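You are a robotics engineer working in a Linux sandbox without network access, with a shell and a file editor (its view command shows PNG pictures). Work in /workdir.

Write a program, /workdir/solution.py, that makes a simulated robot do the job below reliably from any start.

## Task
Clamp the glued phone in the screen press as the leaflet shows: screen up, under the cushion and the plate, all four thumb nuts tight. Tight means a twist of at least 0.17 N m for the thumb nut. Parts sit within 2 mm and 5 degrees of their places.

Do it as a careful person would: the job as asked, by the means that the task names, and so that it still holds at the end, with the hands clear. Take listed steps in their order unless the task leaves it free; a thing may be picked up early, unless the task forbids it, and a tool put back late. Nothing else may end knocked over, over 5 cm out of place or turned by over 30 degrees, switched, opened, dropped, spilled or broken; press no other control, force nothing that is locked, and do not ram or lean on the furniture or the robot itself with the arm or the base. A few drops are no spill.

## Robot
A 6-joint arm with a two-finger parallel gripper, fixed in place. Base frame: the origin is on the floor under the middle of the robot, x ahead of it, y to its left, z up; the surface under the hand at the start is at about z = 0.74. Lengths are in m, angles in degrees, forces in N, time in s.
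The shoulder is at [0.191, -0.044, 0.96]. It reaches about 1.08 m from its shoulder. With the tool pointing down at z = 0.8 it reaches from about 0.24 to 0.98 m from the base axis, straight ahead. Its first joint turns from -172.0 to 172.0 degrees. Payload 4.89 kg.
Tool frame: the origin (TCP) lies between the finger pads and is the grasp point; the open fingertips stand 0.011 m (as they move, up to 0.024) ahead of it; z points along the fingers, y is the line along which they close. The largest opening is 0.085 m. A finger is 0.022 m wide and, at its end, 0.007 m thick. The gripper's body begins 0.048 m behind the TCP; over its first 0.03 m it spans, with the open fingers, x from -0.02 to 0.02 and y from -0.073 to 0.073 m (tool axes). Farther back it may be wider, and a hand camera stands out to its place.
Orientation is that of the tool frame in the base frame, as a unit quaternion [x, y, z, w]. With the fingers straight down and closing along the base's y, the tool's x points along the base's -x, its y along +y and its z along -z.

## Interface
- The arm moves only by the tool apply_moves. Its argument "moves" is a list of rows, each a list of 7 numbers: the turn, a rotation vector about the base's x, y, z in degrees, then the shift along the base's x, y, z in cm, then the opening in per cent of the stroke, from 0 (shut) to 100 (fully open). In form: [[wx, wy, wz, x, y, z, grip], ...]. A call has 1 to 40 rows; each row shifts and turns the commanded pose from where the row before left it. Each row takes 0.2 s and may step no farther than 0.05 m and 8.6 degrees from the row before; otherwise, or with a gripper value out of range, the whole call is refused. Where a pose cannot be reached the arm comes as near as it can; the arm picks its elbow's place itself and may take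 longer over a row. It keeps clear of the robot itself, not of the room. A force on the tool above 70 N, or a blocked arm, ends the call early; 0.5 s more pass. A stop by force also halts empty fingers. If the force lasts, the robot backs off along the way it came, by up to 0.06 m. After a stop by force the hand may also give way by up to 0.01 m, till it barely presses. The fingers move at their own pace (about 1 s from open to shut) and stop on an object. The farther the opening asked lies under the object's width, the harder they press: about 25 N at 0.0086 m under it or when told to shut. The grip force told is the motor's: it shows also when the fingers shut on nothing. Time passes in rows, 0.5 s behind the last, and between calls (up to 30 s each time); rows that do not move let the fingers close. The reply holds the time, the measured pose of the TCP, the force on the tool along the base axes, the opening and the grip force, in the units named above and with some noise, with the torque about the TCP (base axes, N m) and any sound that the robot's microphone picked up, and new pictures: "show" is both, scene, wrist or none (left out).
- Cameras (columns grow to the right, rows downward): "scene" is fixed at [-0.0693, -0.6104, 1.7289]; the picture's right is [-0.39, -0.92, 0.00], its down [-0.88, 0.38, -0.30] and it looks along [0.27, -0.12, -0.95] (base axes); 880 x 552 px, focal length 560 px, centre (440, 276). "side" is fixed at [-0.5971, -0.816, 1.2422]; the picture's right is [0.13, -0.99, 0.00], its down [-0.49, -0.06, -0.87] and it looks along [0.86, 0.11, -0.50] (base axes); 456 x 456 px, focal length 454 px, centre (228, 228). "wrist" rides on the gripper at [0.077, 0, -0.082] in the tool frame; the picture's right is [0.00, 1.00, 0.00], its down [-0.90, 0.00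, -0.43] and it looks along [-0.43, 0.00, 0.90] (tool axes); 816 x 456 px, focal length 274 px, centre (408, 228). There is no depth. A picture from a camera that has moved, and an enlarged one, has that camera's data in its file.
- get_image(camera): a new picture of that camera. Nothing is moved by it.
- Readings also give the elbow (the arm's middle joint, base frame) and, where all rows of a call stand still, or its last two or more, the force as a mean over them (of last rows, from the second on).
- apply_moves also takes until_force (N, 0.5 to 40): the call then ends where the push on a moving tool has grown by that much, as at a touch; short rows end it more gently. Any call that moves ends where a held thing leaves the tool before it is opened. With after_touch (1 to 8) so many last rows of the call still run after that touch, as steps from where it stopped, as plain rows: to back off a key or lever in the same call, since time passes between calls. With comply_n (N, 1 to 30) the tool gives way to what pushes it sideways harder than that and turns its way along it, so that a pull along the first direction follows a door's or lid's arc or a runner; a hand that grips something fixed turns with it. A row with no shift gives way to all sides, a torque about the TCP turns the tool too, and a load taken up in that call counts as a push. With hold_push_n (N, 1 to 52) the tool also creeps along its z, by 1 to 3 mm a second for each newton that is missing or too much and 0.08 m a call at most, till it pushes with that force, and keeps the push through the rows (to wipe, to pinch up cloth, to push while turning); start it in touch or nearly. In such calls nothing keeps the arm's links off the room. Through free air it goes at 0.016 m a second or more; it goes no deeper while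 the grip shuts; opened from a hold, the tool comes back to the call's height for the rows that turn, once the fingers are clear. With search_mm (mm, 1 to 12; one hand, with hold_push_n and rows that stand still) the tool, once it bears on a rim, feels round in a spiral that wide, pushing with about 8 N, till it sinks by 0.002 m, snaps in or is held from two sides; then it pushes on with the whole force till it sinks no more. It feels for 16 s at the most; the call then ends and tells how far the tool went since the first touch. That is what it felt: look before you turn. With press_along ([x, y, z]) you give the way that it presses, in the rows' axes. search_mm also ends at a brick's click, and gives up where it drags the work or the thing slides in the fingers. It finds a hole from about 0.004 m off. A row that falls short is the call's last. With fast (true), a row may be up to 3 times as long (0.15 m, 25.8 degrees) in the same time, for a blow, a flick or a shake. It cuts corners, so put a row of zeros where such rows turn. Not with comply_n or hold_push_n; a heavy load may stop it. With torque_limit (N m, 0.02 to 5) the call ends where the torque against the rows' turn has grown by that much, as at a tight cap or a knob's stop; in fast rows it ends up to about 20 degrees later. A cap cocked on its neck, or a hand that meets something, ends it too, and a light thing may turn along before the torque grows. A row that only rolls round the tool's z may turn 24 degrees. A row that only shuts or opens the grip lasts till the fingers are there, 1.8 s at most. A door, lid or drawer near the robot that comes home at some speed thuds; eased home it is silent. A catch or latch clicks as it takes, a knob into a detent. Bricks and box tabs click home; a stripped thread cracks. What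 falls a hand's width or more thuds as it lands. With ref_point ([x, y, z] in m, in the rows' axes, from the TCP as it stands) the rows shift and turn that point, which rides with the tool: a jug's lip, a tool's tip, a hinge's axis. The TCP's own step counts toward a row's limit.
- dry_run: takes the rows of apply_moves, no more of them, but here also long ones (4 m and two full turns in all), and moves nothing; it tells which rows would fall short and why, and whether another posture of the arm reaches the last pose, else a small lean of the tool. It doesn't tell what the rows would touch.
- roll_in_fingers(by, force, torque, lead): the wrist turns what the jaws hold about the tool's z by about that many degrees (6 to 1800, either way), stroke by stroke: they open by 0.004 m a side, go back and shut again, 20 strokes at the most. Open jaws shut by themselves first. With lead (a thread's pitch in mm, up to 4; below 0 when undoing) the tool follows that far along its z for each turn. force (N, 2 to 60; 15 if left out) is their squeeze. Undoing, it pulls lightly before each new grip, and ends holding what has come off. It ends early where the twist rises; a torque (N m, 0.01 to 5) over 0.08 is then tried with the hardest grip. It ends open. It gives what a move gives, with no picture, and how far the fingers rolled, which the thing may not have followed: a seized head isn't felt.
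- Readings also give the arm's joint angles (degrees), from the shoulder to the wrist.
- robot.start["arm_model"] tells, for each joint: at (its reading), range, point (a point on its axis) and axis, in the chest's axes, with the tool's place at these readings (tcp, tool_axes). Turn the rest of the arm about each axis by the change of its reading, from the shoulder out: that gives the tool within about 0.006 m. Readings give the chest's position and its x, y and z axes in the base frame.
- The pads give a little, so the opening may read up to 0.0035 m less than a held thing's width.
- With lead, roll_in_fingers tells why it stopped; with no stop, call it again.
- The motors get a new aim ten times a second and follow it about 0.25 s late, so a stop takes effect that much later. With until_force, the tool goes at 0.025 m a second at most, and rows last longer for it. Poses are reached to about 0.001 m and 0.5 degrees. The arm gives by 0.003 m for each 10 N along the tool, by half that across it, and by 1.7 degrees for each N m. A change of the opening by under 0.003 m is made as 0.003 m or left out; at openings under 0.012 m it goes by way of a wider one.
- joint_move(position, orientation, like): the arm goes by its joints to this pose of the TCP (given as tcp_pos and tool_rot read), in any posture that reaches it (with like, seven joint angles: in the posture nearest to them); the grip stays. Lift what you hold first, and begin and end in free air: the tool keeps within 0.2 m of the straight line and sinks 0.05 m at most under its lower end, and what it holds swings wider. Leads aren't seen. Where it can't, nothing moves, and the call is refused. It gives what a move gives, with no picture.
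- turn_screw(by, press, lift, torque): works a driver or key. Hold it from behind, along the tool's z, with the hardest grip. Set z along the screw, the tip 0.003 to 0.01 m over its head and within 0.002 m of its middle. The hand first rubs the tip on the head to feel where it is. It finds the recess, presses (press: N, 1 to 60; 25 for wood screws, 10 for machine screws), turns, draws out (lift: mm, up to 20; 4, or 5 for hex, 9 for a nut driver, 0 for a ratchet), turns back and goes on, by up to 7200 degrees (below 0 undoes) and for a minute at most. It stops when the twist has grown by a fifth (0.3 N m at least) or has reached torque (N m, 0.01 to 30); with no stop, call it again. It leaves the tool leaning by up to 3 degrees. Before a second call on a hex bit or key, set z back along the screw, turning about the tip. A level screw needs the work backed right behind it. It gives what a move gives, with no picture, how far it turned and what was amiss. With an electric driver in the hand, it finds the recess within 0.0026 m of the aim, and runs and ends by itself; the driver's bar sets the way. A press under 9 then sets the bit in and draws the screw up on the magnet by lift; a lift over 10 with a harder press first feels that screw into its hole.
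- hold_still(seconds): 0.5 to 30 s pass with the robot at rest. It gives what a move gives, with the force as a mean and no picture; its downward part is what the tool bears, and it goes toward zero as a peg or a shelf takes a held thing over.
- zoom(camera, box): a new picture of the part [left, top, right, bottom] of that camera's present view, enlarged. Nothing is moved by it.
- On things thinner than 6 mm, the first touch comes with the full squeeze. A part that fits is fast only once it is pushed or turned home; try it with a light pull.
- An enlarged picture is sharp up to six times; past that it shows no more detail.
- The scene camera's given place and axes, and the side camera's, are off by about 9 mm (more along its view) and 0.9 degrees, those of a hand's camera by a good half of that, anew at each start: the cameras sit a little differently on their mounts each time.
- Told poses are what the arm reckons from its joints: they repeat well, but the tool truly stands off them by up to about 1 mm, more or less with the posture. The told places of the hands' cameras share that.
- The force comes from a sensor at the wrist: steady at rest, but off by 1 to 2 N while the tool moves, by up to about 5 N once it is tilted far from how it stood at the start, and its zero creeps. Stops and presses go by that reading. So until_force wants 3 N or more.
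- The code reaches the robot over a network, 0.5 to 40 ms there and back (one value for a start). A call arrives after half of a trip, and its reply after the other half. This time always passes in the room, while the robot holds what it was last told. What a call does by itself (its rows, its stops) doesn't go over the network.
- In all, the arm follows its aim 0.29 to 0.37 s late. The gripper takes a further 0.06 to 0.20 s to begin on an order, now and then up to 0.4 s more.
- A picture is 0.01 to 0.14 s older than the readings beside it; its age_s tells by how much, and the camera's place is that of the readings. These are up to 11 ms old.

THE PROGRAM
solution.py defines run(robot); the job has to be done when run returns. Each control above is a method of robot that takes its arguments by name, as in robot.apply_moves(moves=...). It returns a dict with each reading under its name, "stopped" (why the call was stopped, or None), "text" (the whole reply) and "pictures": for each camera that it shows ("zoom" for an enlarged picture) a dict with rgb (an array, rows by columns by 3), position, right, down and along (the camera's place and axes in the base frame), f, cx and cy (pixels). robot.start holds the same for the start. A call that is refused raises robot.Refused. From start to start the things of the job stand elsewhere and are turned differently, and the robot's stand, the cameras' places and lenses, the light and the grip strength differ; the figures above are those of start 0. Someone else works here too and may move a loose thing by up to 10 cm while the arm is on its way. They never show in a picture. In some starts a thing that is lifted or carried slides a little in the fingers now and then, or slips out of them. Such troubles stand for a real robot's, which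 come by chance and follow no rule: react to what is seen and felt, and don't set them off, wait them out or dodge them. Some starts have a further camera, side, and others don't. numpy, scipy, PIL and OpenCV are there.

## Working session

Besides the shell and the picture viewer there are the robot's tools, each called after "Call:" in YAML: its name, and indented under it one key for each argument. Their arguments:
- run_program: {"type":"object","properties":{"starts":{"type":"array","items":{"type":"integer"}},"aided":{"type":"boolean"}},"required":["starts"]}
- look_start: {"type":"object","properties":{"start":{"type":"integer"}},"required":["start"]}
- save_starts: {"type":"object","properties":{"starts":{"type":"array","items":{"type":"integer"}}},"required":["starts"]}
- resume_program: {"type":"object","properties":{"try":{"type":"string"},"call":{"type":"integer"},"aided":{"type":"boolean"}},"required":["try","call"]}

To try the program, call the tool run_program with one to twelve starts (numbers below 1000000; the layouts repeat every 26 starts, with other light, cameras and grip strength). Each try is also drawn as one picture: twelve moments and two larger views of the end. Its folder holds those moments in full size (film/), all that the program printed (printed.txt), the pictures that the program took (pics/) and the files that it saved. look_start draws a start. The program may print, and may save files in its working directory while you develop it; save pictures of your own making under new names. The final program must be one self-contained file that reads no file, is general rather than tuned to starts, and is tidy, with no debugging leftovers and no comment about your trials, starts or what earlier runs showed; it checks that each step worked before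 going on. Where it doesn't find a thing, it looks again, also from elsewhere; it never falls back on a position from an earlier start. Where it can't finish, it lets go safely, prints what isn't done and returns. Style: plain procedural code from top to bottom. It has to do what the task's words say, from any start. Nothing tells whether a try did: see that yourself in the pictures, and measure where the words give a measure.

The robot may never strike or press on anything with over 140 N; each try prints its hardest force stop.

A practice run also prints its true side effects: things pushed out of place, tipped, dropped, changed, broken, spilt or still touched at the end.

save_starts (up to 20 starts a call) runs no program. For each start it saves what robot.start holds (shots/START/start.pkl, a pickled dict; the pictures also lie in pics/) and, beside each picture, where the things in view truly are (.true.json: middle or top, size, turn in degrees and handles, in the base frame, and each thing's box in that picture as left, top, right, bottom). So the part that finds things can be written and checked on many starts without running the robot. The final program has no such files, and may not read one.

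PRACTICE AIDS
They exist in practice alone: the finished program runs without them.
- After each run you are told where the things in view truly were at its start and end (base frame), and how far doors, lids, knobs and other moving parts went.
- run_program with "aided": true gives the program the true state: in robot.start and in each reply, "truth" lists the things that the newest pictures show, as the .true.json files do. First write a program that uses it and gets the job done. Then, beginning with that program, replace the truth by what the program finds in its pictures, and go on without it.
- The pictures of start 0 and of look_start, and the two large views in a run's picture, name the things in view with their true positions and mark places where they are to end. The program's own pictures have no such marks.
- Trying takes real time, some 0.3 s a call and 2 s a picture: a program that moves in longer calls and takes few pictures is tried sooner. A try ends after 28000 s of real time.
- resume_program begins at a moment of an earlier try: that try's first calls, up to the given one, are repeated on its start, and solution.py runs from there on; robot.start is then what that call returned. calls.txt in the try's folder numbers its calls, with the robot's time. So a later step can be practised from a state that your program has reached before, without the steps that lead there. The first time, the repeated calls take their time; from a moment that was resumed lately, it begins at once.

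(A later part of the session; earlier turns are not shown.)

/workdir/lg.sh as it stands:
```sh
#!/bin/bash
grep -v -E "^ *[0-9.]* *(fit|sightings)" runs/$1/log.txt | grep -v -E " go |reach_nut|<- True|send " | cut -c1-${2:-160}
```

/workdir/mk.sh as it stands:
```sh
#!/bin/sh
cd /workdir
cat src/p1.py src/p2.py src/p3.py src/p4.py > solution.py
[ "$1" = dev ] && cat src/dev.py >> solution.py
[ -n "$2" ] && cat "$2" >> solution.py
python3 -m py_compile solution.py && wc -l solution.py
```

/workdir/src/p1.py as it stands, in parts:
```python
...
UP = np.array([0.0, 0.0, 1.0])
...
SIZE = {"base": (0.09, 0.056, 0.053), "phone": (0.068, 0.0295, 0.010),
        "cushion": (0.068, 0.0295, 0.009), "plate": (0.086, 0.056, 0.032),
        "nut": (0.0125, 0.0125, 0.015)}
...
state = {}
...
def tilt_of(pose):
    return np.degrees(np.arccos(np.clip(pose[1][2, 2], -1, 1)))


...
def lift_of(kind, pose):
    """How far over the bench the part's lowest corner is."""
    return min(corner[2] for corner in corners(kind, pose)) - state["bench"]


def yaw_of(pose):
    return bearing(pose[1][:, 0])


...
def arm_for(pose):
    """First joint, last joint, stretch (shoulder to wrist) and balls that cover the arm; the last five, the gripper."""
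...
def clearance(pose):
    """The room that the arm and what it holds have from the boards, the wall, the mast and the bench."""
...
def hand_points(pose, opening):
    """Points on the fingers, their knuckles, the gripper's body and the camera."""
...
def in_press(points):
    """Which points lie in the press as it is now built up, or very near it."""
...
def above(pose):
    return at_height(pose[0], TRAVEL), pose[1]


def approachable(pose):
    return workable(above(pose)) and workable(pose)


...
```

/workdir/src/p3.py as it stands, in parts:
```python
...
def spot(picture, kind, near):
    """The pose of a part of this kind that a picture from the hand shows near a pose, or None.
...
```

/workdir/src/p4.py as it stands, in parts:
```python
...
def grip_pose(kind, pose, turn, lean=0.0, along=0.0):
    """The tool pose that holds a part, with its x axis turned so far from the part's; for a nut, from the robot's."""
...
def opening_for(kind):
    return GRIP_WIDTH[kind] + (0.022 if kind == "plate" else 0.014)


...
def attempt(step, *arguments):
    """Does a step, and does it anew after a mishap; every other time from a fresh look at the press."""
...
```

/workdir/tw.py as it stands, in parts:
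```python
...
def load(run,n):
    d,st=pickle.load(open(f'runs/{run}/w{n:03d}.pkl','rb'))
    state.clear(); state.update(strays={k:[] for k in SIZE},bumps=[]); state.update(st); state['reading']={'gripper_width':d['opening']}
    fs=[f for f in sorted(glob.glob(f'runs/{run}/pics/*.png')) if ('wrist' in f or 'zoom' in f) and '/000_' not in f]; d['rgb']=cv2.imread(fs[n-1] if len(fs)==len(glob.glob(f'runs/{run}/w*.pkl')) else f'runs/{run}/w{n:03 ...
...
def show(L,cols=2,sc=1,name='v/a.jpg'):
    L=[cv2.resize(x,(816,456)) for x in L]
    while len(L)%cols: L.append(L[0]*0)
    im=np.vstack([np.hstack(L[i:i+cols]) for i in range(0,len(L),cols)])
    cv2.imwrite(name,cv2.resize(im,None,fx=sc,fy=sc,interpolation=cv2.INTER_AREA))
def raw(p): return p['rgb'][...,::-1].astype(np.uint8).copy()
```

Call:
run_program:
  starts: [3,6,10,16,21,24]

```text
start 3: the program ran to its end; ended at 154 s after 107 calls; force stops 0; side effects: none; picture: runs/040_start3/film.png
truly, at the start (base frame, m): press base middle [0.459, -0.523, 0.767], turned -35.0 degrees; glued phone middle [0.468, -0.725, 0.745], turned -168.0 degrees; press cushion middle [0.712, -0.612, 0.744], turned 133.0 degrees; press plate middle [0.56, -0.235, 0.756], turned -175.0 degrees; thumb nut middle [0.765, -0.51, 0.747], turned -58.0 degrees; thumb nut middle [0.786, -0.269, 0.747], turned 159.0 degrees; thumb nut middle [0.701, -0.381, 0.747], turned -100.0 degrees; thumb nut middle [0.553, -0.39, 0.747], turned 112.0 degrees
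truly, at the end (base frame, m): press base middle [0.459, -0.523, 0.767], turned -35.0 degrees; glued phone middle [0.459, -0.523, 0.762], turned 145.0 degrees; press cushion middle [0.712, -0.612, 0.744], turned 133.0 degrees; press plate middle [0.56, -0.235, 0.756], turned -175.0 degrees; thumb nut middle [0.765, -0.51, 0.747], turned -58.0 degrees; thumb nut middle [0.786, -0.269, 0.747], turned 159.0 degrees; thumb nut middle [0.701, -0.381, 0.747], turned -100.0 degrees; thumb nut middle [0.553, -0.39, 0.747], turned 112.0 degrees
phone in 153.6 flipped [1]

start 6: the program ran to its end; ended at 150 s after 105 calls; force stops 0; side effects: none; picture: runs/040_start6/film.png
truly, at the start (base frame, m): press base middle [0.435, -0.476, 0.767], turned -42.0 degrees; glued phone middle [0.449, -0.673, 0.745], turned -150.0 degrees; press cushion middle [0.684, -0.634, 0.744], turned 101.0 degrees; press plate middle [0.546, -0.222, 0.756], turned -44.0 degrees; thumb nut middle [0.653, -0.438, 0.747], turned 128.0 degrees; thumb nut middle [0.592, -0.525, 0.747], turned -71.0 degrees; thumb nut middle [0.697, -0.316, 0.747], turned -144.0 degrees; thumb nut middle [0.688, -0.263, 0.747], turned 121.0 degrees
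truly, at the end (base frame, m): press base middle [0.435, -0.476, 0.767], turned -42.0 degrees; glued phone middle [0.435, -0.475, 0.762], turned 138.0 degrees; press cushion middle [0.684, -0.634, 0.744], turned 101.0 degrees; press plate middle [0.546, -0.222, 0.756], turned -44.0 degrees; thumb nut middle [0.653, -0.438, 0.747], turned 128.0 degrees; thumb nut middle [0.592, -0.525, 0.747], turned -71.0 degrees; thumb nut middle [0.697, -0.316, 0.747], turned -144.0 degrees; thumb nut middle [0.688, -0.263, 0.747], turned 121.0 degrees
phone in 150.3 flipped [1]

start 10: the program ran to its end; ended at 153 s after 105 calls; force stops 0; side effects: none; picture: runs/040_start10/film.png
truly, at the start (base frame, m): press base middle [0.818, -0.01, 0.767], turned -4.0 degrees; glued phone middle [0.539, -0.056, 0.745], turned -38.0 degrees; press cushion middle [0.876, -0.24, 0.744], turned 18.0 degrees; press plate middle [1.064, -0.018, 0.756], turned 19.0 degrees; thumb nut middle [0.793, -0.141, 0.747], turned -123.0 degrees; thumb nut middle [1.041, -0.178, 0.747], turned 170.0 degrees; thumb nut middle [0.87, -0.115, 0.747], turned -74.0 degrees; thumb nut middle [0.69, -0.075, 0.747], turned 101.0 degrees; frame glue carton middle [0.39, -0.475, 0.78], turned 174.0 degrees
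truly, at the end (base frame, m): press base middle [0.818, -0.01, 0.767], turned -4.0 degrees; glued phone middle [0.817, -0.009, 0.762], turned -4.0 degrees; press cushion middle [0.876, -0.24, 0.744], turned 18.0 degrees; press plate middle [1.064, -0.018, 0.756], turned 19.0 degrees; thumb nut middle [0.793, -0.141, 0.747], turned -123.0 degrees; thumb nut middle [1.041, -0.178, 0.747], turned 170.0 degrees; thumb nut middle [0.87, -0.115, 0.747], turned -74.0 degrees; thumb nut middle [0.69, -0.075, 0.747], turned 101.0 degrees; leaflet middle [0.859, -0.444, 0.873], turned 175.0 degrees
phone in 153.0 flipped [1]

start 16: the program ran to its end; ended at 177 s after 119 calls; force stops 0; side effects: none; picture: runs/040_start16/film.png
truly, at the start (base frame, m): press base middle [0.405, -0.568, 0.767], turned 85.0 degrees; glued phone middle [0.751, -0.563, 0.745], turned -90.0 degrees; press cushion middle [0.591, -0.767, 0.744], turned 125.0 degrees; press plate middle [0.65, -0.363, 0.756], turned 61.0 degrees; thumb nut middle [0.574, -0.532, 0.747], turned 141.0 degrees; thumb nut middle [0.802, -0.448, 0.747], turned -126.0 degrees; thumb nut middle [0.508, -0.506, 0.747], turned -47.0 degrees; thumb nut middle [0.789, -0.325, 0.747], turned 87.0 degrees; new keypad middle [0.578, -0.04, 0.757], turned -90.0 degrees; new screen middle [0.662, -0.04, 0.756], turned -90.0 degrees; small parts mat middle [0.62, -0.04, 0.746], turned -90.0 degrees; worn keypad middle [0.594, 0.12, 0.77], turned -90.0 degrees; front shell middle [0.62, 0.12, 0.77], turned -90.0 degrees; cracked screen middle [0.646, 0.12, 0.769], turned -90.0 degrees
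truly, at the end (base frame, m): press base middle [0.405, -0.568, 0.767], turned 85.0 degrees; glued phone middle [0.405, -0.569, 0.762], turned -95.0 degrees; press cushion middle [0.591, -0.767, 0.744], turned 125.0 degrees; press plate middle [0.65, -0.363, 0.756], turned 61.0 degrees; thumb nut middle [0.574, -0.532, 0.747], turned 141.0 degrees; thumb nut middle [0.802, -0.448, 0.747], turned -126.0 degrees; thumb nut middle [0.508, -0.506, 0.747], turned -47.0 degrees; thumb nut middle [0.789, -0.325, 0.747], turned 87.0 degrees
phone in 177.5 flipped [1]

start 21: the program ran to its end; ended at 473 s after 249 calls; force stops 0; side effects: none; picture: runs/040_start21/film.png
truly, at the start (base frame, m): press base middle [0.573, -0.744, 0.767], turned 52.0 degrees; glued phone middle [0.793, -0.592, 0.745], turned -101.0 degrees; press cushion middle [0.527, -0.503, 0.744], turned -31.0 degrees; press plate middle [0.759, -0.325, 0.756], turned -168.0 degrees; thumb nut middle [0.607, -0.395, 0.747], turned 157.0 degrees; thumb nut middle [0.834, -0.152, 0.747], turned 54.0 degrees; thumb nut middle [0.864, -0.2, 0.747], turned 85.0 degrees; thumb nut middle [0.696, -0.17, 0.747], turned 157.0 degrees; new keypad middle [0.678, -0.04, 0.757], turned -90.0 degrees; small parts mat middle [0.72, -0.04, 0.746], turned -90.0 degrees; new screen middle [0.762, -0.04, 0.756], turned -90.0 degrees; worn keypad middle [0.694, 0.12, 0.77], turned -90.0 degrees; front shell middle [0.72, 0.12, 0.77], turned -90.0 degrees; cracked screen middle [0.746, 0.12, 0.769], turned -90.0 degrees
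truly, at the end (base frame, m): press base middle [0.601, -0.619, 0.767], turned 40.0 degrees; glued phone middle [0.601, -0.619, 0.762], turned 40.0 degrees; press cushion middle [0.527, -0.503, 0.744], turned -31.0 degrees; press plate middle [0.759, -0.325, 0.756], turned -168.0 degrees; thumb nut middle [0.552, -0.377, 0.747], turned 148.0 degrees; thumb nut middle [0.834, -0.152, 0.747], turned 54.0 degrees; thumb nut middle [0.864, -0.2, 0.747], turned 85.0 degrees; thumb nut middle [0.696, -0.17, 0.747], turned 157.0 degrees; leaflet middle [1.009, -0.529, 0.873], turned -93.0 degrees
Mishap: the phone slipped out of the fingers.
Mishap: the phone slipped out of the fingers.
Mishap: the phone slipped out of the fingers.
Mishap: the phone is no longer where it was seen.
Mishap: the fingers didn't close on the phone.
phone in 473.4 flipped [1]

start 24: the program ran to its end; ended at 182 s after 120 calls; force stops 0; side effects: none; picture: runs/040_start24/film.png
truly, at the start (base frame, m): press base middle [0.138, -0.774, 0.767], turned -135.0 degrees; glued phone middle [-0.044, -0.744, 0.745], turned -120.0 degrees; press cushion middle [0.02, -0.878, 0.744], turned -38.0 degrees; press plate middle [0.253, -0.543, 0.756], turned -71.0 degrees; thumb nut middle [0.23, -0.851, 0.747], turned 0.0 degrees; thumb nut middle [0.484, -0.648, 0.747], turned 57.0 degrees; thumb nut middle [0.363, -0.672, 0.747], turned 72.0 degrees; thumb nut middle [0.081, -0.685, 0.747], turned 125.0 degrees; new keypad middle [0.451, -0.437, 0.757], turned -135.0 degrees; small parts mat middle [0.481, -0.467, 0.746], turned -135.0 degrees; new screen middle [0.511, -0.496, 0.756], turned -135.0 degrees; worn keypad middle [0.576, -0.335, 0.77], turned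 -135.0 degrees
truly, at the end (base frame, m): press base middle [0.138, -0.774, 0.767], turned -135.0 degrees; glued phone middle [0.137, -0.774, 0.762], turned -135.0 degrees; press cushion middle [0.02, -0.878, 0.744], turned -38.0 degrees; press plate middle [0.253, -0.543, 0.756], turned -71.0 degrees; thumb nut middle [0.23, -0.851, 0.747], turned 0.0 degrees; thumb nut middle [0.484, -0.648, 0.747], turned 57.0 degrees; thumb nut middle [0.363, -0.672, 0.747], turned 72.0 degrees; thumb nut middle [0.081, -0.685, 0.747], turned 125.0 degrees; leaflet middle [0.37, -1.011, 0.873], turned -125.0 degrees
phone in 182.3 flipped [1]
```

```bash
cd /workdir && ./lg.sh 040_start3 170 | sed -n 10,60p; echo; ./lg.sh 040_start21 170 | sed -n 10,130p
```

```text
   47.5  find phone
   51.1    spot pic6 phone (0.4685,-0.7259,0.7400 y10.0 t0.0) -> (0.4687,-0.7264,0.7405 y12.1 t0.0)
   51.1  <- (0.4687,-0.7264,0.7405 y12.1 t0.0)
   51.1  turn_over (0.4687,-0.7264,0.7405 y12.1 t0.0) [[0 0 0] [0 0 0.012] [0 0 -0.012] [180 0 -0] [180 0 -0.012] [180 0 0.012]]
   51.1    pick phone (0.4687,-0.7264,0.7405 y12.1 t0.0) [[0 60 -0.043]]
   78.4    LAY (0.4304,-0.7354,0.8390 y11.8 t49.6) [-2.3, -1.5, 4.5] 0.0589 None
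   79.9    LAY (0.4458,-0.7315,0.8329 y12.2 t46.2) [-2.7, -1.1, 4.2] 0.0589 None
   81.6    LAY (0.4616,-0.7282,0.8217 y12.3 t40.7) [-1.8, -1.1, 3.2] 0.0589 None
   83.1    LAY (0.4771,-0.7254,0.8071 y12.1 t32.6) [-0.7, -0.6, 2.4] 0.0589 None
   84.5    LAY (0.4928,-0.7218,0.7884 y12.2 t22.9) [-0.2, -0.8, 1.8] 0.0589 None
   86.2    LAY (0.5084,-0.7193,0.7647 y12.1 t10.8) [-2.0, -0.1, 2.8] 0.0589 None
   87.3  find phone
   90.0    spot pic15 phone (0.4687,-0.7264,0.7405 y12.1 t0.0) -> (0.4650,-0.7283,0.7405 y12.2 t0.0)
   90.0  <- (0.4650,-0.7283,0.7405 y12.2 t0.0)
   90.0  FLIPPED
   90.0  put_in phone
   90.0    ready_press
   90.0    find phone
   92.1      spot pic17 phone (0.4650,-0.7283,0.7405 y12.2 t0.0) -> (0.4648,-0.7285,0.7405 y12.3 t0.0)
   92.1    <- (0.4648,-0.7285,0.7405 y12.3 t0.0)
   92.1    turn_over (0.4648,-0.7285,0.7405 y12.3 t0.0) [[0 0 0] [0 0 0.012] [0 0 -0.012] [180 0 -0] [180 0 -0.012] [180 0 0.012]]
   92.1      pick phone (0.4648,-0.7285,0.7405 y12.3 t0.0) [[0 60 -0.043]]
  114.8      LAY (0.4269,-0.7362,0.8381 y11.9 t49.7) [-1.6, -1.3, 4.4] 0.0589 None
  116.3      LAY (0.4423,-0.7333,0.8319 y12.2 t46.3) [-2.5, -1.3, 3.9] 0.0589 None
  117.8      LAY (0.4572,-0.7300,0.8208 y12.0 t40.7) [-2.0, -1.8, 2.9] 0.0589 None
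  119.3      LAY (0.4733,-0.7268,0.8063 y12.0 t32.7) [-1.6, -1.3, 1.7] 0.0589 None
  120.8      LAY (0.4889,-0.7236,0.7878 y12.1 t23.1) [-1.3, -0.2, 2.8] 0.0589 None
  122.3      LAY (0.5053,-0.7203,0.7643 y12.2 t10.7) [0.6, -0.4, 2.2] 0.0589 None
  123.5    find phone
  126.2      spot pic26 phone (0.4648,-0.7285,0.7405 y12.3 t0.0) -> (0.4624,-0.7296,0.7405 y12.2 t0.0)
  126.2    <- (0.4624,-0.7296,0.7405 y12.2 t0.0)
  126.2    pick phone (0.4624,-0.7296,0.7405 y12.2 t0.0) [[0 0 0] [0 0 0.012] [0 0 -0.012] [180 0 -0] [180 0 -0.012] [180 0 0.012]]
  136.5    place phone
  138.8      held (0.0004,-0.0004,0.0211 y0.0 t0.2) w 0.0589
  138.8      lower_onto (0.4594,-0.5243,0.7573 y-34.9 t0.0) 0.033
  151.1    is_seated phone

   49.3    spot pic6 phone (0.7927,-0.5829,0.7400 y80.0 t0.0) -> (0.7935,-0.5919,0.7401 y79.3 t0.0)
   49.3  <- (0.7935,-0.5919,0.7401 y79.3 t0.0)
   49.3  drag_nearer phone (0.7935,-0.5919,0.7401 y79.3 t0.0)
   49.3    best_slide phone (0.7935,-0.5919,0.7401 y79.3 t0.0) <lambda> -> [-0.0473, 0.0281, 0.0]
   64.6  find phone
   67.1    spot pic8 phone (0.7462,-0.5638,0.7401 y79.3 t0.0) -> (0.7530,-0.5698,0.7401 y83.8 t0.0)
   67.1  <- (0.7530,-0.5698,0.7401 y83.8 t0.0)
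   67.1  turn_over (0.7530,-0.5698,0.7401 y83.8 t0.0) [[0 0 0] [0 0 0.012] [0 0 -0.012] [180 0 -0] [180 0 -0.012] [180 0 0.012]]
   67.1    pick phone (0.7530,-0.5698,0.7401 y83.8 t0.0) [[0 0 0] [0 0 0.012] [0 0 -0.012] [180 0 -0] [180 0 -0.012] [180 0 0.012]]
   77.1      !! pick Mishap('the phone slipped out of the fingers')
   77.1    !! turn_over Mishap('the phone slipped out of the fingers')
   77.1  make_safe
   79.5  look_at_press
   81.8  find phone
   84.3    spot pic12 phone (0.7535,-0.5699,0.7401 y-96.5 t0.0) -> (0.7542,-0.5703,0.7401 y83.7 t0.0)
   84.3  <- (0.7542,-0.5703,0.7401 y83.7 t0.0)
   84.3  turn_over (0.7542,-0.5703,0.7401 y83.7 t0.0) [[0 0 0] [0 0 0.012] [0 0 -0.012] [180 0 -0] [180 0 -0.012] [180 0 0.012]]
   84.3    pick phone (0.7542,-0.5703,0.7401 y83.7 t0.0) [[0 0 0] [0 0 0.012] [0 0 -0.012] [180 0 -0] [180 0 -0.012] [180 0 0.012]]
   95.1      !! pick Mishap('the phone slipped out of the fingers')
   95.1    !! turn_over Mishap('the phone slipped out of the fingers')
   95.1  make_safe
   97.0  find phone
   98.4    spot pic15 phone (0.7540,-0.5704,0.7401 y-96.6 t0.0) -> (0.7560,-0.5699,0.7401 y82.4 t0.0)
   98.4  <- (0.7560,-0.5699,0.7401 y82.4 t0.0)
   98.4  turn_over (0.7560,-0.5699,0.7401 y82.4 t0.0) [[0 0 0] [0 0 0.012] [0 0 -0.012] [180 0 -0] [180 0 -0.012] [180 0 0.012]]
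   98.4    pick phone (0.7560,-0.5699,0.7401 y82.4 t0.0) [[0 0 0] [0 0 0.012] [0 0 -0.012] [180 0 -0] [180 0 -0.012] [180 0 0.012]]
  109.0    put_down <lambda>
  127.5  find phone
  128.9    spot pic18 phone (0.5104,-0.3639,0.7401 y-17.5 t0.0) -> (0.5108,-0.3639,0.7401 y162.6 t0.0)
  128.9  <- (0.5108,-0.3639,0.7401 y162.6 t0.0)
  128.9  turn_over (0.5108,-0.3639,0.7401 y162.6 t0.0) [[0 0 0] [0 0 0.012] [0 0 -0.012] [180 0 -0] [180 0 -0.012] [180 0 0.012]]
  128.9    pick phone (0.5108,-0.3639,0.7401 y162.6 t0.0) [[0 60 -0.043]]
  155.9    LAY (0.5472,-0.3753,0.8377 y162.7 t48.9) [2.3, -1.0, -0.3] 0.0589 None
  157.5    LAY (0.5323,-0.3706,0.8328 y162.8 t46.0) [3.1, -2.0, 2.5] 0.0589 None
  159.1    LAY (0.5170,-0.3658,0.8222 y162.5 t40.1) [2.9, -1.1, 1.7] 0.0589 None
  160.7    LAY (0.5020,-0.3609,0.8073 y162.8 t32.6) [2.9, -1.0, 1.6] 0.0589 None
  162.2    LAY (0.4873,-0.3563,0.7885 y162.9 t22.5) [3.2, -0.5, 2.7] 0.0589 None
  164.1    LAY (0.4712,-0.3517,0.7654 y162.9 t10.3) [1.1, 0.2, 4.3] 0.0589 None
  166.1  find phone
  168.9    spot pic27 phone (0.5108,-0.3639,0.7401 y162.6 t0.0) -> (0.5124,-0.3646,0.7513 y162.5 t7.3)
  168.9  <- (0.5124,-0.3646,0.7513 y162.5 t7.3)
  168.9  FLIPPED
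  168.9  put_in phone
  168.9    ready_press
  168.9      best_slide base (0.5737,-0.7437,0.7401 y52.1 t0.0) press_workable -> [0.047, 0.1266, 0.0]
  187.3      look_at_press
  191.7        find base
  193.6          spot pic30 base (0.6207,-0.6171,0.7401 y52.1 t0.0) -> (0.6011,-0.6189,0.7401 y39.6 t0.0)
  193.6        <- (0.6011,-0.6189,0.7401 y39.6 t0.0)
  196.9    find phone
  199.8      spot pic32 phone (0.5124,-0.3646,0.7513 y162.5 t7.3) -> (0.5123,-0.3647,0.7512 y162.5 t7.3)
  199.8    <- (0.5123,-0.3647,0.7512 y162.5 t7.3)
  199.8    turn_over (0.5123,-0.3647,0.7512 y162.5 t7.3) [[0 0 0] [0 0 0.012] [0 0 -0.012] [180 0 -0] [180 0 -0.012] [180 0 0.012]]
  199.8      pick phone (0.5123,-0.3647,0.7512 y162.5 t7.3) [[0 0 0] [0 0 0.012] [0 0 -0.012] [180 0 -0] [180 0 -0.012] [180 0 0.012]]
  210.5      put_down <lambda>
  222.6    find phone
  223.9      spot pic35 phone (0.4914,-0.2464,0.7401 y-157.2 t0.0) -> (0.4918,-0.2468,0.7401 y22.8 t0.0)
  223.9    <- (0.4918,-0.2468,0.7401 y22.8 t0.0)
  223.9    turn_over (0.4918,-0.2468,0.7401 y22.8 t0.0) [[0 0 0] [0 0 0.012] [0 0 -0.012] [180 0 -0] [180 0 -0.012] [180 0 0.012]]
  223.9      pick phone (0.4918,-0.2468,0.7401 y22.8 t0.0) [[180 60 0.043]]
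  248.7      LAY (0.5280,-0.2315,0.8388 y-157.4 t49.4) [2.4, 1.1, 3.6] 0.0589 None
  250.2      LAY (0.5130,-0.2375,0.8324 y-157.5 t46.3) [2.1, 0.6, 2.8] 0.0589 None
  251.8      LAY (0.4995,-0.2437,0.8216 y-157.1 t40.7) [2.1, 1.7, 1.8] 0.0589 None
  253.4      LAY (0.4852,-0.2498,0.8065 y-157.5 t32.8) [2.3, 0.9, 0.8] 0.0589 None
  255.0      LAY (0.4708,-0.2560,0.7881 y-157.6 t23.0) [2.2, 0.5, 1.5] 0.0589 None
  256.6      LAY (0.4560,-0.2621,0.7648 y-157.6 t10.7) [2.1, 0.9, 2.0] 0.0589 None
  257.7    find phone
  260.6      spot pic44 phone (0.4918,-0.2468,0.7401 y22.8 t0.0) -> (0.4987,-0.2449,0.7401 y22.5 t0.0)
  260.6    <- (0.4987,-0.2449,0.7401 y22.5 t0.0)
  260.6    pick phone (0.4987,-0.2449,0.7401 y22.5 t0.0) [[0 0 0] [0 0 0.012] [0 0 -0.012] [180 0 -0] [180 0 -0.012] [180 0 0.012]]
  271.4    place phone
  274.5      held (-0.0007,-0.0004,0.0212 y-0.1 t0.1) w 0.0589
  274.5      lower_onto (0.6010,-0.6190,0.7569 y-140.4 t0.0) 0.033
  276.3        !! lower_onto Mishap('the phone slipped out of the fingers')
  276.3      !! place Mishap('the phone slipped out of the fingers')
  276.3    !! put_in Mishap('the phone slipped out of the fingers')
  276.3  make_safe
  277.8  look_at_press
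  279.1  put_in phone
  279.1    is_seated phone
  286.5    <- False
  286.5    ready_press
  286.5    find phone
  288.0      spot pic51 phone (0.6005,-0.6188,0.7401 y-140.2 t0.0) -> (0.5939,-0.6088,0.7672 y-140.6 t19.9)
  288.0    <- (0.5939,-0.6088,0.7672 y-140.6 t19.9)
  288.0    push_off phone (0.5939,-0.6088,0.7672 y-140.6 t19.9)
  288.0    <- False
  288.0    drag_nearer phone (0.5939,-0.6088,0.7672 y-140.6 t19.9)
  288.0      best_slide phone (0.5939,-0.6088,0.7401 y-140.6 t0.0) <lambda> -> [0.1063, 0.0832, 0.0]
  324.6    find phone
  327.7      spot pic53 phone (0.7002,-0.5255,0.7672 y-140.6 t19.9) -> None
  327.7      swing_to -13.87
  327.7        withdraw
  357.4      spot pic54 phone (0.5617,-0.6699,0.7401 y130.0 t0.0) -> (0.5710,-0.6081,0.7899 y39.6 t8.7)
  357.4    <- (0.5710,-0.6081,0.7899 y39.6 t8.7)
  357.4    pick phone (0.5710,-0.6081,0.7899 y39.6 t8.7) [[0 0 0] [0 0 0.012] [0 0 -0.012] [180 0 -0] [180 0 -0.012] [180 0 0.012]]
  376.5      !! pick Mishap('the phone is no longer where it was seen')
  376.5    !! put_in Mishap('the phone is no longer where it was seen')
  376.5  make_safe
  379.1  put_in phone
  379.1    is_seated phone
  386.6    <- False
  386.6    ready_press
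  386.6    find phone
  388.1      spot pic59 phone (0.5710,-0.6081,0.7899 y39.6 t8.7) -> (0.5990,-0.5931,0.7833 y40.2 t3.7)
  388.1    <- (0.5990,-0.5931,0.7833 y40.2 t3.7)
  388.1    pick phone (0.5990,-0.5931,0.7833 y40.2 t3.7) [[0 0 0] [0 0 0.012] [0 0 -0.012] [180 0 -0] [180 0 -0.012] [180 0 0.012]]
  415.7      !! pick Mishap("the fingers didn't close on the phone")
  415.7    !! put_in Mishap("the fingers didn't close on the phone")
  415.7  make_safe
  417.9  look_at_press
  419.6  put_in phone
  419.6    is_seated phone
  427.4    <- False
  427.4    ready_press
  427.4    find phone
  428.9      spot pic67 phone (0.6005,-0.6188,0.7401 y-140.2 t0.0) -> (0.5910,-0.6085,0.7675 y-138.4 t19.0)
  428.9    <- (0.5910,-0.6085,0.7675 y-138.4 t19.0)
  428.9    pick phone (0.5910,-0.6085,0.7675 y-138.4 t19.0) [[0 0 0] [0 0 0.012] [0 0 -0.012] [180 0 -0] [180 0 -0.012] [180 0 0.012]]
  455.6    place phone
  457.5      held (-0.0003,-0.0004,0.0233 y-0.1 t0.9) w 0.0589
```

```bash
cd /workdir && ls runs/040_start3/pics | grep png | tr '\n' ' '; python3 - <<'E'
import cv2,glob,numpy as np
exec(open('tw.py').read())
fs=sorted(glob.glob('runs/040_start3/w*.jpg'))
print(len(fs))
L=[cv2.imread(f) for f in fs[16:28]]
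show(L,3,0.7)
E
```

```text
000_scene.png 000_side.png 000_wrist.png 001_scene.png 010_wrist.png 013_zoom.png 015_zoom.png 019_zoom.png 023_zoom.png 033_wrist.png 034_wrist.png 039_zoom.png 049_wrist.png 050_scene.png 052_wrist.png 053_scene.png 055_wrist.png 056_scene.png 058_wrist.png 059_scene.png 061_wrist.png 062_scene.png 064_wrist.png 065_scene.png 069_wrist.png 070_wrist.png 073_wrist.png 074_wrist.png 078_zoom.png 087_wrist.png 088_scene.png 090_wrist.png 091_scene.png 093_wrist.png 094_scene.png 096_wrist.png 097_scene.png 099_wrist.png 100_scene.png 102_wrist.png 103_scene.png 107_wrist.png 108_wrist.png 112_zoom.png 118_wrist.png 126_zoom.png 30
```

View /workdir/v/a.jpg

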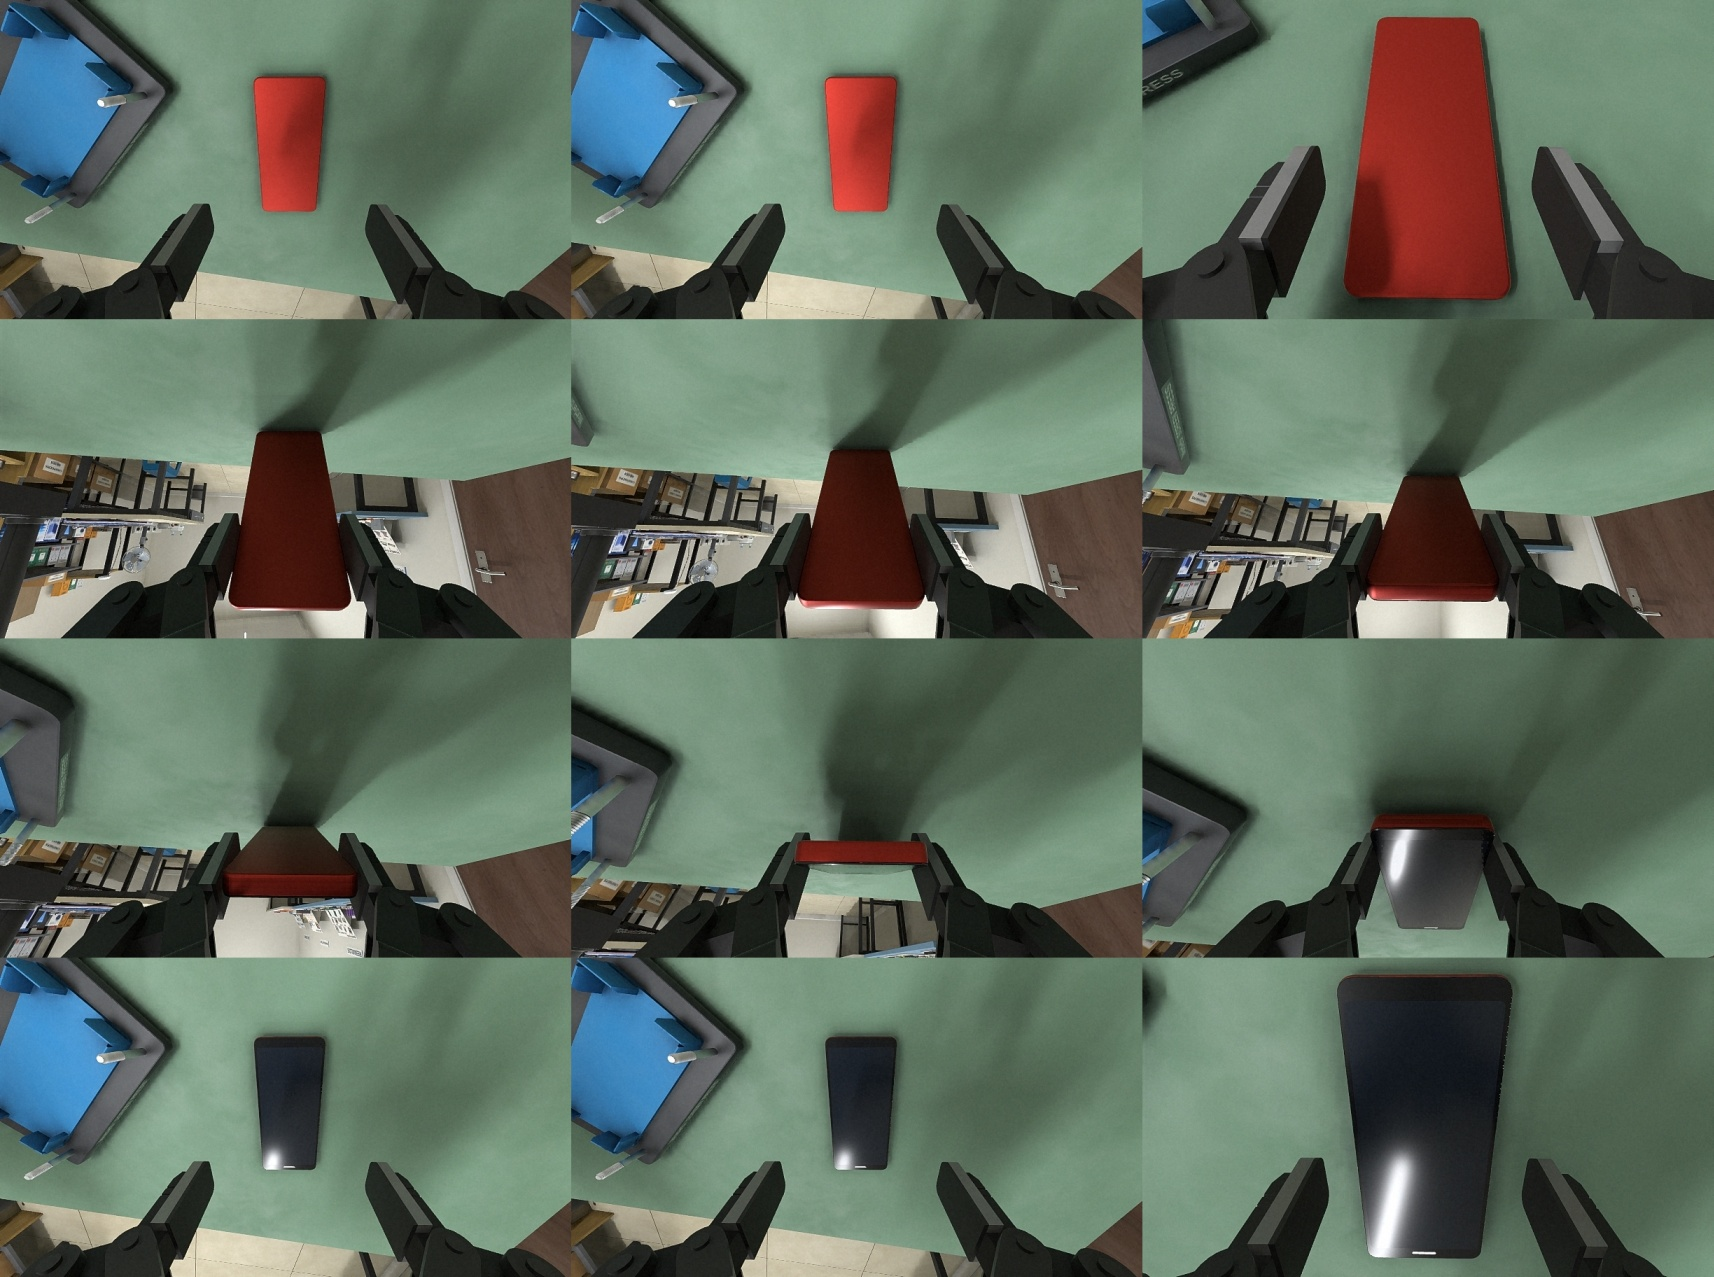

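```bash
cd /workdir && python3 - <<'E'
exec(open('tw.py').read())
L=[]
for n in (51,52,53,54,59,67):
    p=load('040_start21',n); L.append(raw(p))
show(L,3,0.7)
for n in (51,67):
    p=load('040_start21',n); state['clutter']=np.zeros((281,281),np.float32); state['seen']={k:[] for k in SIZE}
    near=state['strays']['phone'][0]
    r=spot(p,'phone',near); print(r[0],yaw_of(r),tilt_of(r),r[1][:,2],lift_of('phone',r),state['bumps'])
    for way in [(0,0,0),(180,0,0)]:
        t=grip_pose('phone',r,*way); print(way,approachable(t),arm_for(t)[:3],arm_for(above(t))[:3],clearance(t),in_press(hand_points(t,opening_for('phone'))+0.025*UP).sum())
E
```

```text
[ 0.59388612 -0.60875537  0.76715878] -140.62885232696686 19.925219624772797 [ 0.2105067  -0.26800573  0.94013821] 0.016521841092103196 []
(0, 0, 0) False (np.float64(-57.61073243235687), np.float64(-96.7171134374362), np.float64(0.8009134505220913)) (np.float64(-57.61073243235687), np.float64(-96.7171134374362), np.float64(0.8091524331270277)) 0.08347104395852535 0
(180, 0, 0) False (np.float64(-57.61073243235687), np.float64(83.28288656256382), np.float64(0.8009134505220913)) (np.float64(-57.61073243235687), np.float64(83.28288656256382), np.float64(0.8091524331270277)) 0.08466257077996632 0
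[ 0.59100921 -0.60847389  0.76747727] -138.42899278744548 18.951946813632667 [ 0.19666177 -0.25846273  0.94579129] 0.016114821641042276 []
(0, 0, 0) True (np.float64(-57.87189176685498), np.float64(-99.4113621857961), np.float64(0.7938914058463131)) (np.float64(-57.87189176685498), np.float64(-99.4113621857961), np.float64(0.8021529479834637)) 0.08286374869586945 0
(180, 0, 0) True (np.float64(-57.87189176685498), np.float64(80.5886378142039), np.float64(0.7938914058463131)) (np.float64(-57.87189176685498), np.float64(80.5886378142039), np.float64(0.8021529479834637)) 0.08683100625680808 0
```

View /workdir/v/a.jpg

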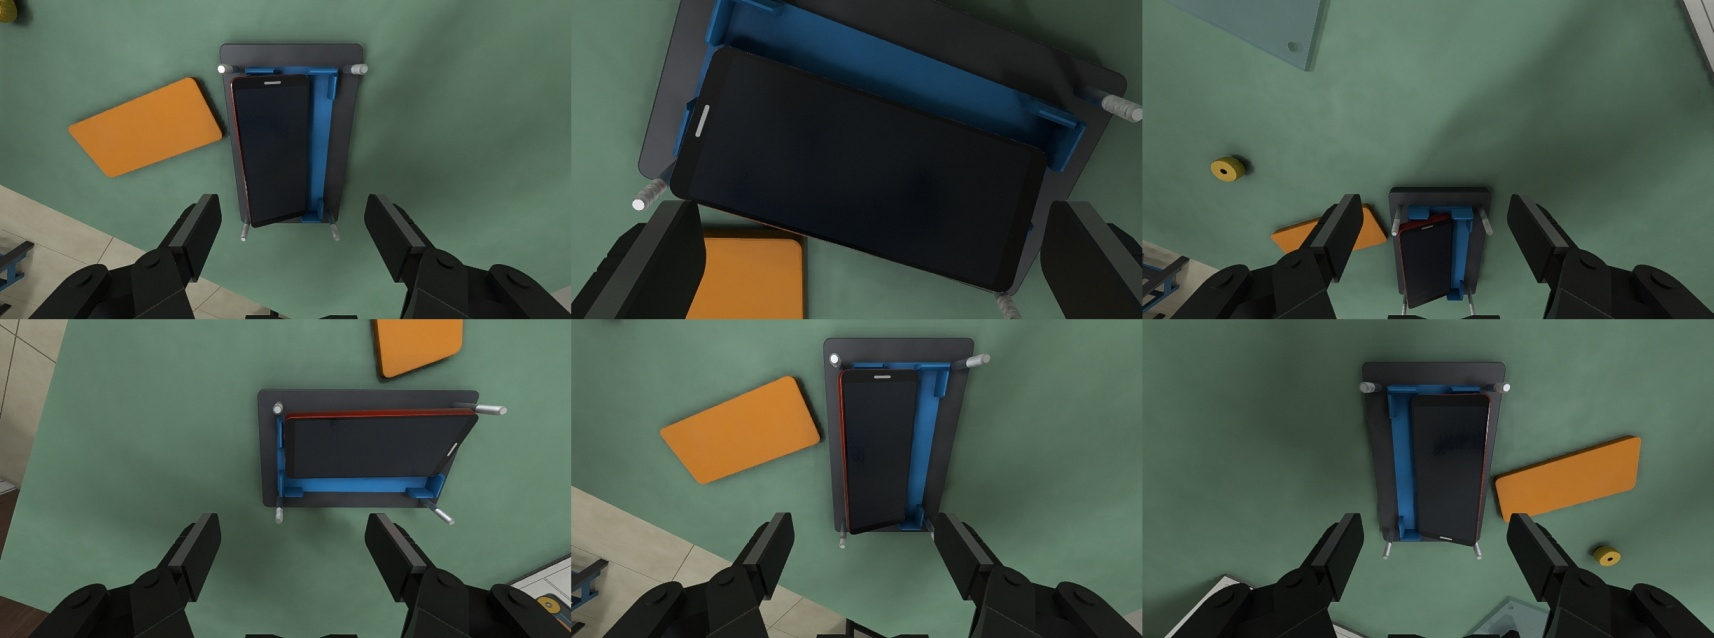

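```bash
cd /workdir && cat mkres.py; sed -n 38,52p runs/039_start88/calls.txt | cut -c1-150
cat > b40.py <<'E'
def body(robot):
    attempt(put_in, "phone")
    print("phone in", state["reading"]["time_s"])
E
```

```text
# usage: mkres.py RUN WN body.py  -> builds solution.py that restores the state of picture WN and runs body(robot)
import sys,pickle,base64,subprocess
run,n,body=sys.argv[1],int(sys.argv[2]),sys.argv[3]
d,st=pickle.load(open(f'runs/{run}/w{n:03d}.pkl','rb'))
b=base64.b64encode(pickle.dumps(st)).decode()
open('ov.py','w').write(f'''
import base64
def restore(robot):
    state.clear(); state.update(pickle.loads(base64.b64decode("{b}")))
    state.setdefault("strays", {{k: [] for k in SIZE}}); state.setdefault("bumps", []); state.update(robot=robot, reading=robot.start, clutter=np.zeros((281, 281), np.float32))
    state["opening"] = robot.start["gripper_width"]
'''+open(body).read()+'''
def run(robot):
    restore(robot); body(robot)
''')
subprocess.run(['./mk.sh','dev','ov.py'])
38 71.6 s apply_moves
39 71.6 s zoom
40 73.0 s apply_moves
41 73.0 s get_image
42 80.3 s get_image
43 84.8 s apply_moves
44 86.1 s joint_move
45 87.5 s joint_move
46 88.9 s joint_move
47 88.9 s get_image
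48 92.5 s joint_move
49 94.0 s joint_move
50 95.4 s joint_move
51 97.7 s joint_move
52 97.7 s get_image
```

```bash
cd /workdir && python3 mkres.py 039_start88 11 b40.py
```

```text
1747 solution.py
```

Call:
resume_program:
  try: "039_start88"
  call: 39

```text
start 88: the program ran to its end; ended at 298 s after 114 calls; force stops 0; side effects: none; picture: runs/041_start88/film.png
truly, at the start (base frame, m): press base middle [0.818, -0.01, 0.767], turned -4.0 degrees; glued phone middle [0.539, -0.056, 0.745], turned -38.0 degrees; press cushion middle [0.876, -0.241, 0.744], turned 18.0 degrees; press plate middle [1.064, -0.018, 0.756], turned 19.0 degrees; thumb nut middle [0.792, -0.141, 0.747], turned -123.0 degrees; thumb nut middle [1.041, -0.178, 0.747], turned 170.0 degrees; thumb nut middle [0.87, -0.115, 0.747], turned -74.0 degrees; thumb nut middle [0.69, -0.075, 0.747], turned 101.0 degrees
truly, at the end (base frame, m): press base middle [0.816, -0.01, 0.767], turned -6.0 degrees; glued phone middle [0.816, -0.01, 0.762], turned -6.0 degrees; press cushion middle [0.876, -0.241, 0.744], turned 18.0 degrees; press plate middle [1.064, -0.018, 0.756], turned 19.0 degrees; thumb nut middle [0.791, -0.154, 0.747], turned -99.0 degrees; thumb nut middle [1.041, -0.178, 0.747], turned 170.0 degrees; thumb nut middle [0.871, -0.116, 0.747], turned -76.0 degrees; thumb nut middle [0.68, -0.071, 0.747], turned 87.0 degrees; leaflet middle [0.859, -0.444, 0.873], turned 175.0 degrees
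Mishap: the phone slipped out of the fingers.
Mishap: the phone slipped out of the fingers.
phone in 298.3
```

```bash
cd /workdir && ./lg.sh 041_start88 170
```

```text
   71.6  put_in phone
   71.6    is_seated phone
   74.3    <- False
   74.3    ready_press
   74.3    find phone
   75.7      spot pic3 phone (0.8168,-0.0102,0.7401 y175.4 t0.0) -> (0.8065,-0.1055,0.7506 y178.5 t12.7)
   75.7    <- (0.8065,-0.1055,0.7506 y178.5 t12.7)
   75.7    push_off phone (0.8065,-0.1055,0.7506 y178.5 t12.7)
   75.7    <- False
   75.7    drag_nearer phone (0.8065,-0.1055,0.7506 y178.5 t12.7)
   75.7      best_slide phone (0.8065,-0.1055,0.7401 y178.5 t0.0) <lambda> -> [-0.115, -0.0021, 0.0]
   98.6    find phone
  100.1      spot pic5 phone (0.6916,-0.1076,0.7506 y178.5 t12.7) -> (0.7697,-0.1036,0.7401 y1.5 t0.0)
  100.1    <- (0.7697,-0.1036,0.7401 y1.5 t0.0)
  100.1    drag_nearer phone (0.7697,-0.1036,0.7401 y1.5 t0.0)
  100.1      best_slide phone (0.7697,-0.1036,0.7401 y1.5 t0.0) <lambda> -> [-0.0932, -0.0184, 0.0]
  118.1    find phone
  119.6      spot pic7 phone (0.6765,-0.1220,0.7401 y1.5 t0.0) -> (0.7323,-0.1142,0.7401 y3.3 t0.0)
  119.6    <- (0.7323,-0.1142,0.7401 y3.3 t0.0)
  119.6    drag_nearer phone (0.7323,-0.1142,0.7401 y3.3 t0.0)
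  119.6      best_slide phone (0.7323,-0.1142,0.7401 y3.3 t0.0) <lambda> -> [-0.0529, -0.015, 0.0]
  135.4    find phone
  136.9      spot pic9 phone (0.6794,-0.1293,0.7401 y3.3 t0.0) -> (0.7123,-0.1221,0.7401 y3.9 t0.0)
  136.9    <- (0.7123,-0.1221,0.7401 y3.9 t0.0)
  136.9    turn_over (0.7123,-0.1221,0.7401 y3.9 t0.0) [[0 0 0] [0 0 -0.012] [180 0 -0] [180 0 -0.012]]
  136.9      pick phone (0.7123,-0.1221,0.7401 y3.9 t0.0) [[0 0 0] [0 0 -0.012] [180 0 -0] [180 0 -0.012]]
  147.4      put_down <lambda>
  150.1        !! put_down Mishap('the phone slipped out of the fingers')
  150.1      !! turn_over Mishap('the phone slipped out of the fingers')
  150.1    !! put_in Mishap('the phone slipped out of the fingers')
  150.1  make_safe
  151.5  look_at_press
  156.1  put_in phone
  156.1    is_seated phone
  158.8    <- False
  158.8    ready_press
  158.8    find phone
  161.7      spot pic15 phone (0.5233,-0.1915,0.7401 y43.8 t0.0) -> (0.5446,-0.1902,0.7401 y39.8 t0.0)
  161.7    <- (0.5446,-0.1902,0.7401 y39.8 t0.0)
  161.7    turn_over (0.5446,-0.1902,0.7401 y39.8 t0.0) [[0 0 0] [0 0 0.012] [0 0 -0.012] [180 0 -0] [180 0 -0.012] [180 0 0.012]]
  161.7      pick phone (0.5446,-0.1902,0.7401 y39.8 t0.0) [[180 60 0.043]]
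  190.2    find phone
  192.9      spot pic18 phone (0.5446,-0.1902,0.7401 y39.8 t0.0) -> (0.5503,-0.1864,0.7401 y39.6 t0.0)
  192.9    <- (0.5503,-0.1864,0.7401 y39.6 t0.0)
  192.9    pick phone (0.5503,-0.1864,0.7401 y39.6 t0.0) [[0 0 0] [0 0 0.012] [0 0 -0.012] [180 0 -0] [180 0 -0.012] [180 0 0.012]]
  203.5    place phone
  206.4      held (-0.0008,-0.0003,0.0213 y-0.1 t0.1) w 0.0589
  206.4      lower_onto (0.8175,-0.0106,0.7569 y175.5 t0.0) 0.033
  235.9      <- False
  239.5      held (-0.0009,-0.0002,0.0234 y-0.3 t1.3) w 0.0593
  239.5      lower_onto (0.8175,-0.0106,0.7569 y175.5 t0.0) 0.033
  240.9        !! lower_onto Mishap('the phone slipped out of the fingers')
  240.9      !! place Mishap('the phone slipped out of the fingers')
  240.9    !! put_in Mishap('the phone slipped out of the fingers')
  240.9  make_safe
  242.2  put_in phone
  242.2    is_seated phone
  245.4    <- False
  245.4    ready_press
  245.4    find phone
  246.8      spot pic25 phone (0.8202,0.0272,0.7401 y175.1 t0.0) -> (0.8290,0.0895,0.7401 y1.5 t0.0)
  246.8    <- (0.8290,0.0895,0.7401 y1.5 t0.0)
  246.8    drag_nearer phone (0.8290,0.0895,0.7401 y1.5 t0.0)
  246.8      best_slide phone (0.8290,0.0895,0.7401 y1.5 t0.0) <lambda> -> [-0.0207, 0.051, 0.0]
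  266.3    find phone
  271.8      spot pic27 phone (0.8083,0.1405,0.7401 y1.5 t0.0) -> (0.8134,0.1332,0.7401 y0.3 t0.0)
  271.8    <- (0.8134,0.1332,0.7401 y0.3 t0.0)
  271.8    pick phone (0.8134,0.1332,0.7401 y0.3 t0.0) [[180 0 -0] [180 0 -0.012] [180 0 0.012]]
  282.4    place phone
  283.7      held (-0.0004,-0.0003,0.0239 y-0.1 t0.0) w 0.0589
  283.7      lower_onto (0.8158,-0.0102,0.7569 y173.8 t0.0) 0.033
  295.8    is_seated phone
```

```bash
cd /workdir && awk '$1>=192 && $1<=246' runs/041_start88/log.txt | cut -c1-210; echo; for d in runs/028_* runs/039_*; do grep -H -A14 "lower_onto" $d/log.txt | grep -B12 "<- False" | grep -q lower_onto && echo $d; done
```

```text
  192.9      go (0.5446,-0.1902,0.8451 y-140.2 t0.0) miss [-0.1  0.1 -0. ] 0.52 1.4s j7 -76 cl 0.145
  192.9        sightings pic18 phone [0.5446, -0.1902, 0.7401] 0.14 0 -> [[0.5996 (0.5506,-0.1862,0.7401 y40.0 t0.0)]]
  192.9        fit w18 e124 s1e-05 share 0.78 d [-0.4  0.   0. ] [ 0.  -0.  -0.4] (0.5503,-0.1864,0.7401 y39.6 t0.0)
  192.9      spot pic18 phone (0.5446,-0.1902,0.7401 y39.8 t0.0) -> (0.5503,-0.1864,0.7401 y39.6 t0.0)
  192.9    <- (0.5503,-0.1864,0.7401 y39.6 t0.0)
  192.9    pick phone (0.5503,-0.1864,0.7401 y39.6 t0.0) [[0 0 0] [0 0 0.012] [0 0 -0.012] [180 0 -0] [180 0 -0.012] [180 0 0.012]]
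  195.2      go (0.5503,-0.1864,0.8451 y-140.4 t0.0) miss [ 0.3 -0.7 -0. ] 0.23 2.3s j7 -75 cl 0.145
  196.7      go (0.5503,-0.1864,0.7817 y-140.4 t0.0) miss [0.1 0.6 0.3] 0.26 1.5s j7 -75 cl 0.082
  196.7      fit w20 e124 s1e-05 share 0.93 d [-0.2 -0.1 -0. ] [0.  0.  0.2] (0.5502,-0.1865,0.7401 y39.8 t0.0)
  199.6      send 11 {'until_force': 4.0} (0.5500,-0.1868,0.7611 y-140.4 t0.2) F [-0.6, 0.1, 0.2] w 0.0733 
  203.5    place phone
  206.4      go (0.8080,-0.1303,0.8451 y175.5 t0.0) miss [ 0.1 -0.8 -0.5] 0.19 2.9s j7 -16 cl 0.145
  206.4      fit w21 e124 s0.002 share 0.95 d [-0.7  0.3 -0.2] [-0.1  0.   0.1] (0.8084,-0.1316,0.8234 y175.8 t0.1)
  206.4      held (-0.0008,-0.0003,0.0213 y-0.1 t0.1) w 0.0589
  206.4      fit w21 e250 s1e-05 share 0.88 d [ 0.3 -0.2 -0. ] [ 0.  0. -0.] (0.8172,-0.0104,0.7401 y175.5 t0.0)
  206.4      lower_onto (0.8175,-0.0106,0.7569 y175.5 t0.0) 0.033
  208.9        go (0.8167,-0.0102,0.8451 y175.4 t0.1) miss [ 0.1  0.4 -0.3] 0.1 2.5s j7 -6 cl 0.145
  212.7        send 16 {'until_force': 4.0} (0.8172,-0.0109,0.7989 y175.2 t0.2) F [0.3, 0.3, -1.4] w 0.0589 
  217.3        send 25 {'until_force': 4.0} (0.8172,-0.0103,0.7822 y175.8 t0.3) F [-1.2, -0.3, 0.0] w 0.0589 stopped in row 20: the force on the tool changed by as much as was ask
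  219.1        send 6 {'hold_push_n': 9} (0.8174,-0.0103,0.7822 y175.8 t0.3) F [-2.7, 0.8, 5.6] w 0.0589 
  235.9        send 6 {'hold_push_n': 8, 'search_mm': 4} (0.8147,-0.0099,0.7804 y173.2 t1.6) F [-19.5, -4.4, 9.7] w 0.0593 
  235.9      <- False
  239.5      go (0.8262,0.1094,0.8448 y175.4 t0.1) miss [-0.3 -0.2  0.2] 0.55 1.9s j7 3 cl 0.145
  239.5      fit w22 e124 s0.002 share 0.97 d [-0.1 -0.1 -2.2] [-0.4 -1.1  0.2] (0.8267,0.1088,0.8215 y175.7 t0.9)
  239.5      held (-0.0009,-0.0002,0.0234 y-0.3 t1.3) w 0.0593
  239.5      fit w22 e250 s1e-05 share 0.87 d [ 1.4 -0.6 -0. ] [-0.   0.  -1.9] (0.8161,-0.0099,0.7401 y173.7 t0.0)
  239.5      lower_onto (0.8175,-0.0106,0.7569 y175.5 t0.0) 0.033
  240.9        !! lower_onto Mishap('the phone slipped out of the fingers')
  240.9      !! place Mishap('the phone slipped out of the fingers')
  240.9    !! put_in Mishap('the phone slipped out of the fingers')
  240.9  make_safe
  242.2  put_in phone
  242.2    is_seated phone
  244.0      go (0.8175,-0.0106,0.8451 y175.5 t0.0) miss [ 0.1 -0.1  0.1] 0.19 1.8s j7 -7 cl 0.145
  244.0      fit w23 e190 s1e-05 share 0.85 d [ 1.5 -0.3  0. ] [-0.  -0.  -1.7] (0.8160,-0.0102,0.7401 y173.8 t0.0)
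  244.0      fit w23 e124 s0.003 share 0.25 d [ 0.8 -0.9  4.8] [ 0.7 -2.9 -0.9] (0.8153,-0.0092,0.7617 y172.9 t2.9)
  245.4      go (0.8160,-0.0102,0.8451 y173.8 t0.0) miss [-0.2  0.1 -0.1] 0.16 1.4s j7 -5 cl 0.145
  245.4      fit w24 e190 s1e-05 share 0.84 d [0.2 0.1 0. ] [-0. -0.  0.] (0.8158,-0.0102,0.7401 y173.8 t0.0)
  245.4      fit w24 e124 s0.003 share 0.26 d [ 0.6 -1.4  4.2] [ 0.5 -2.5 -0.6] (0.8153,-0.0087,0.7611 y173.2 t2.6)
  245.4    <- False
  245.4    ready_press
  245.4    find phone

runs/028_start66
runs/039_start156
runs/039_start164
runs/039_start82
```

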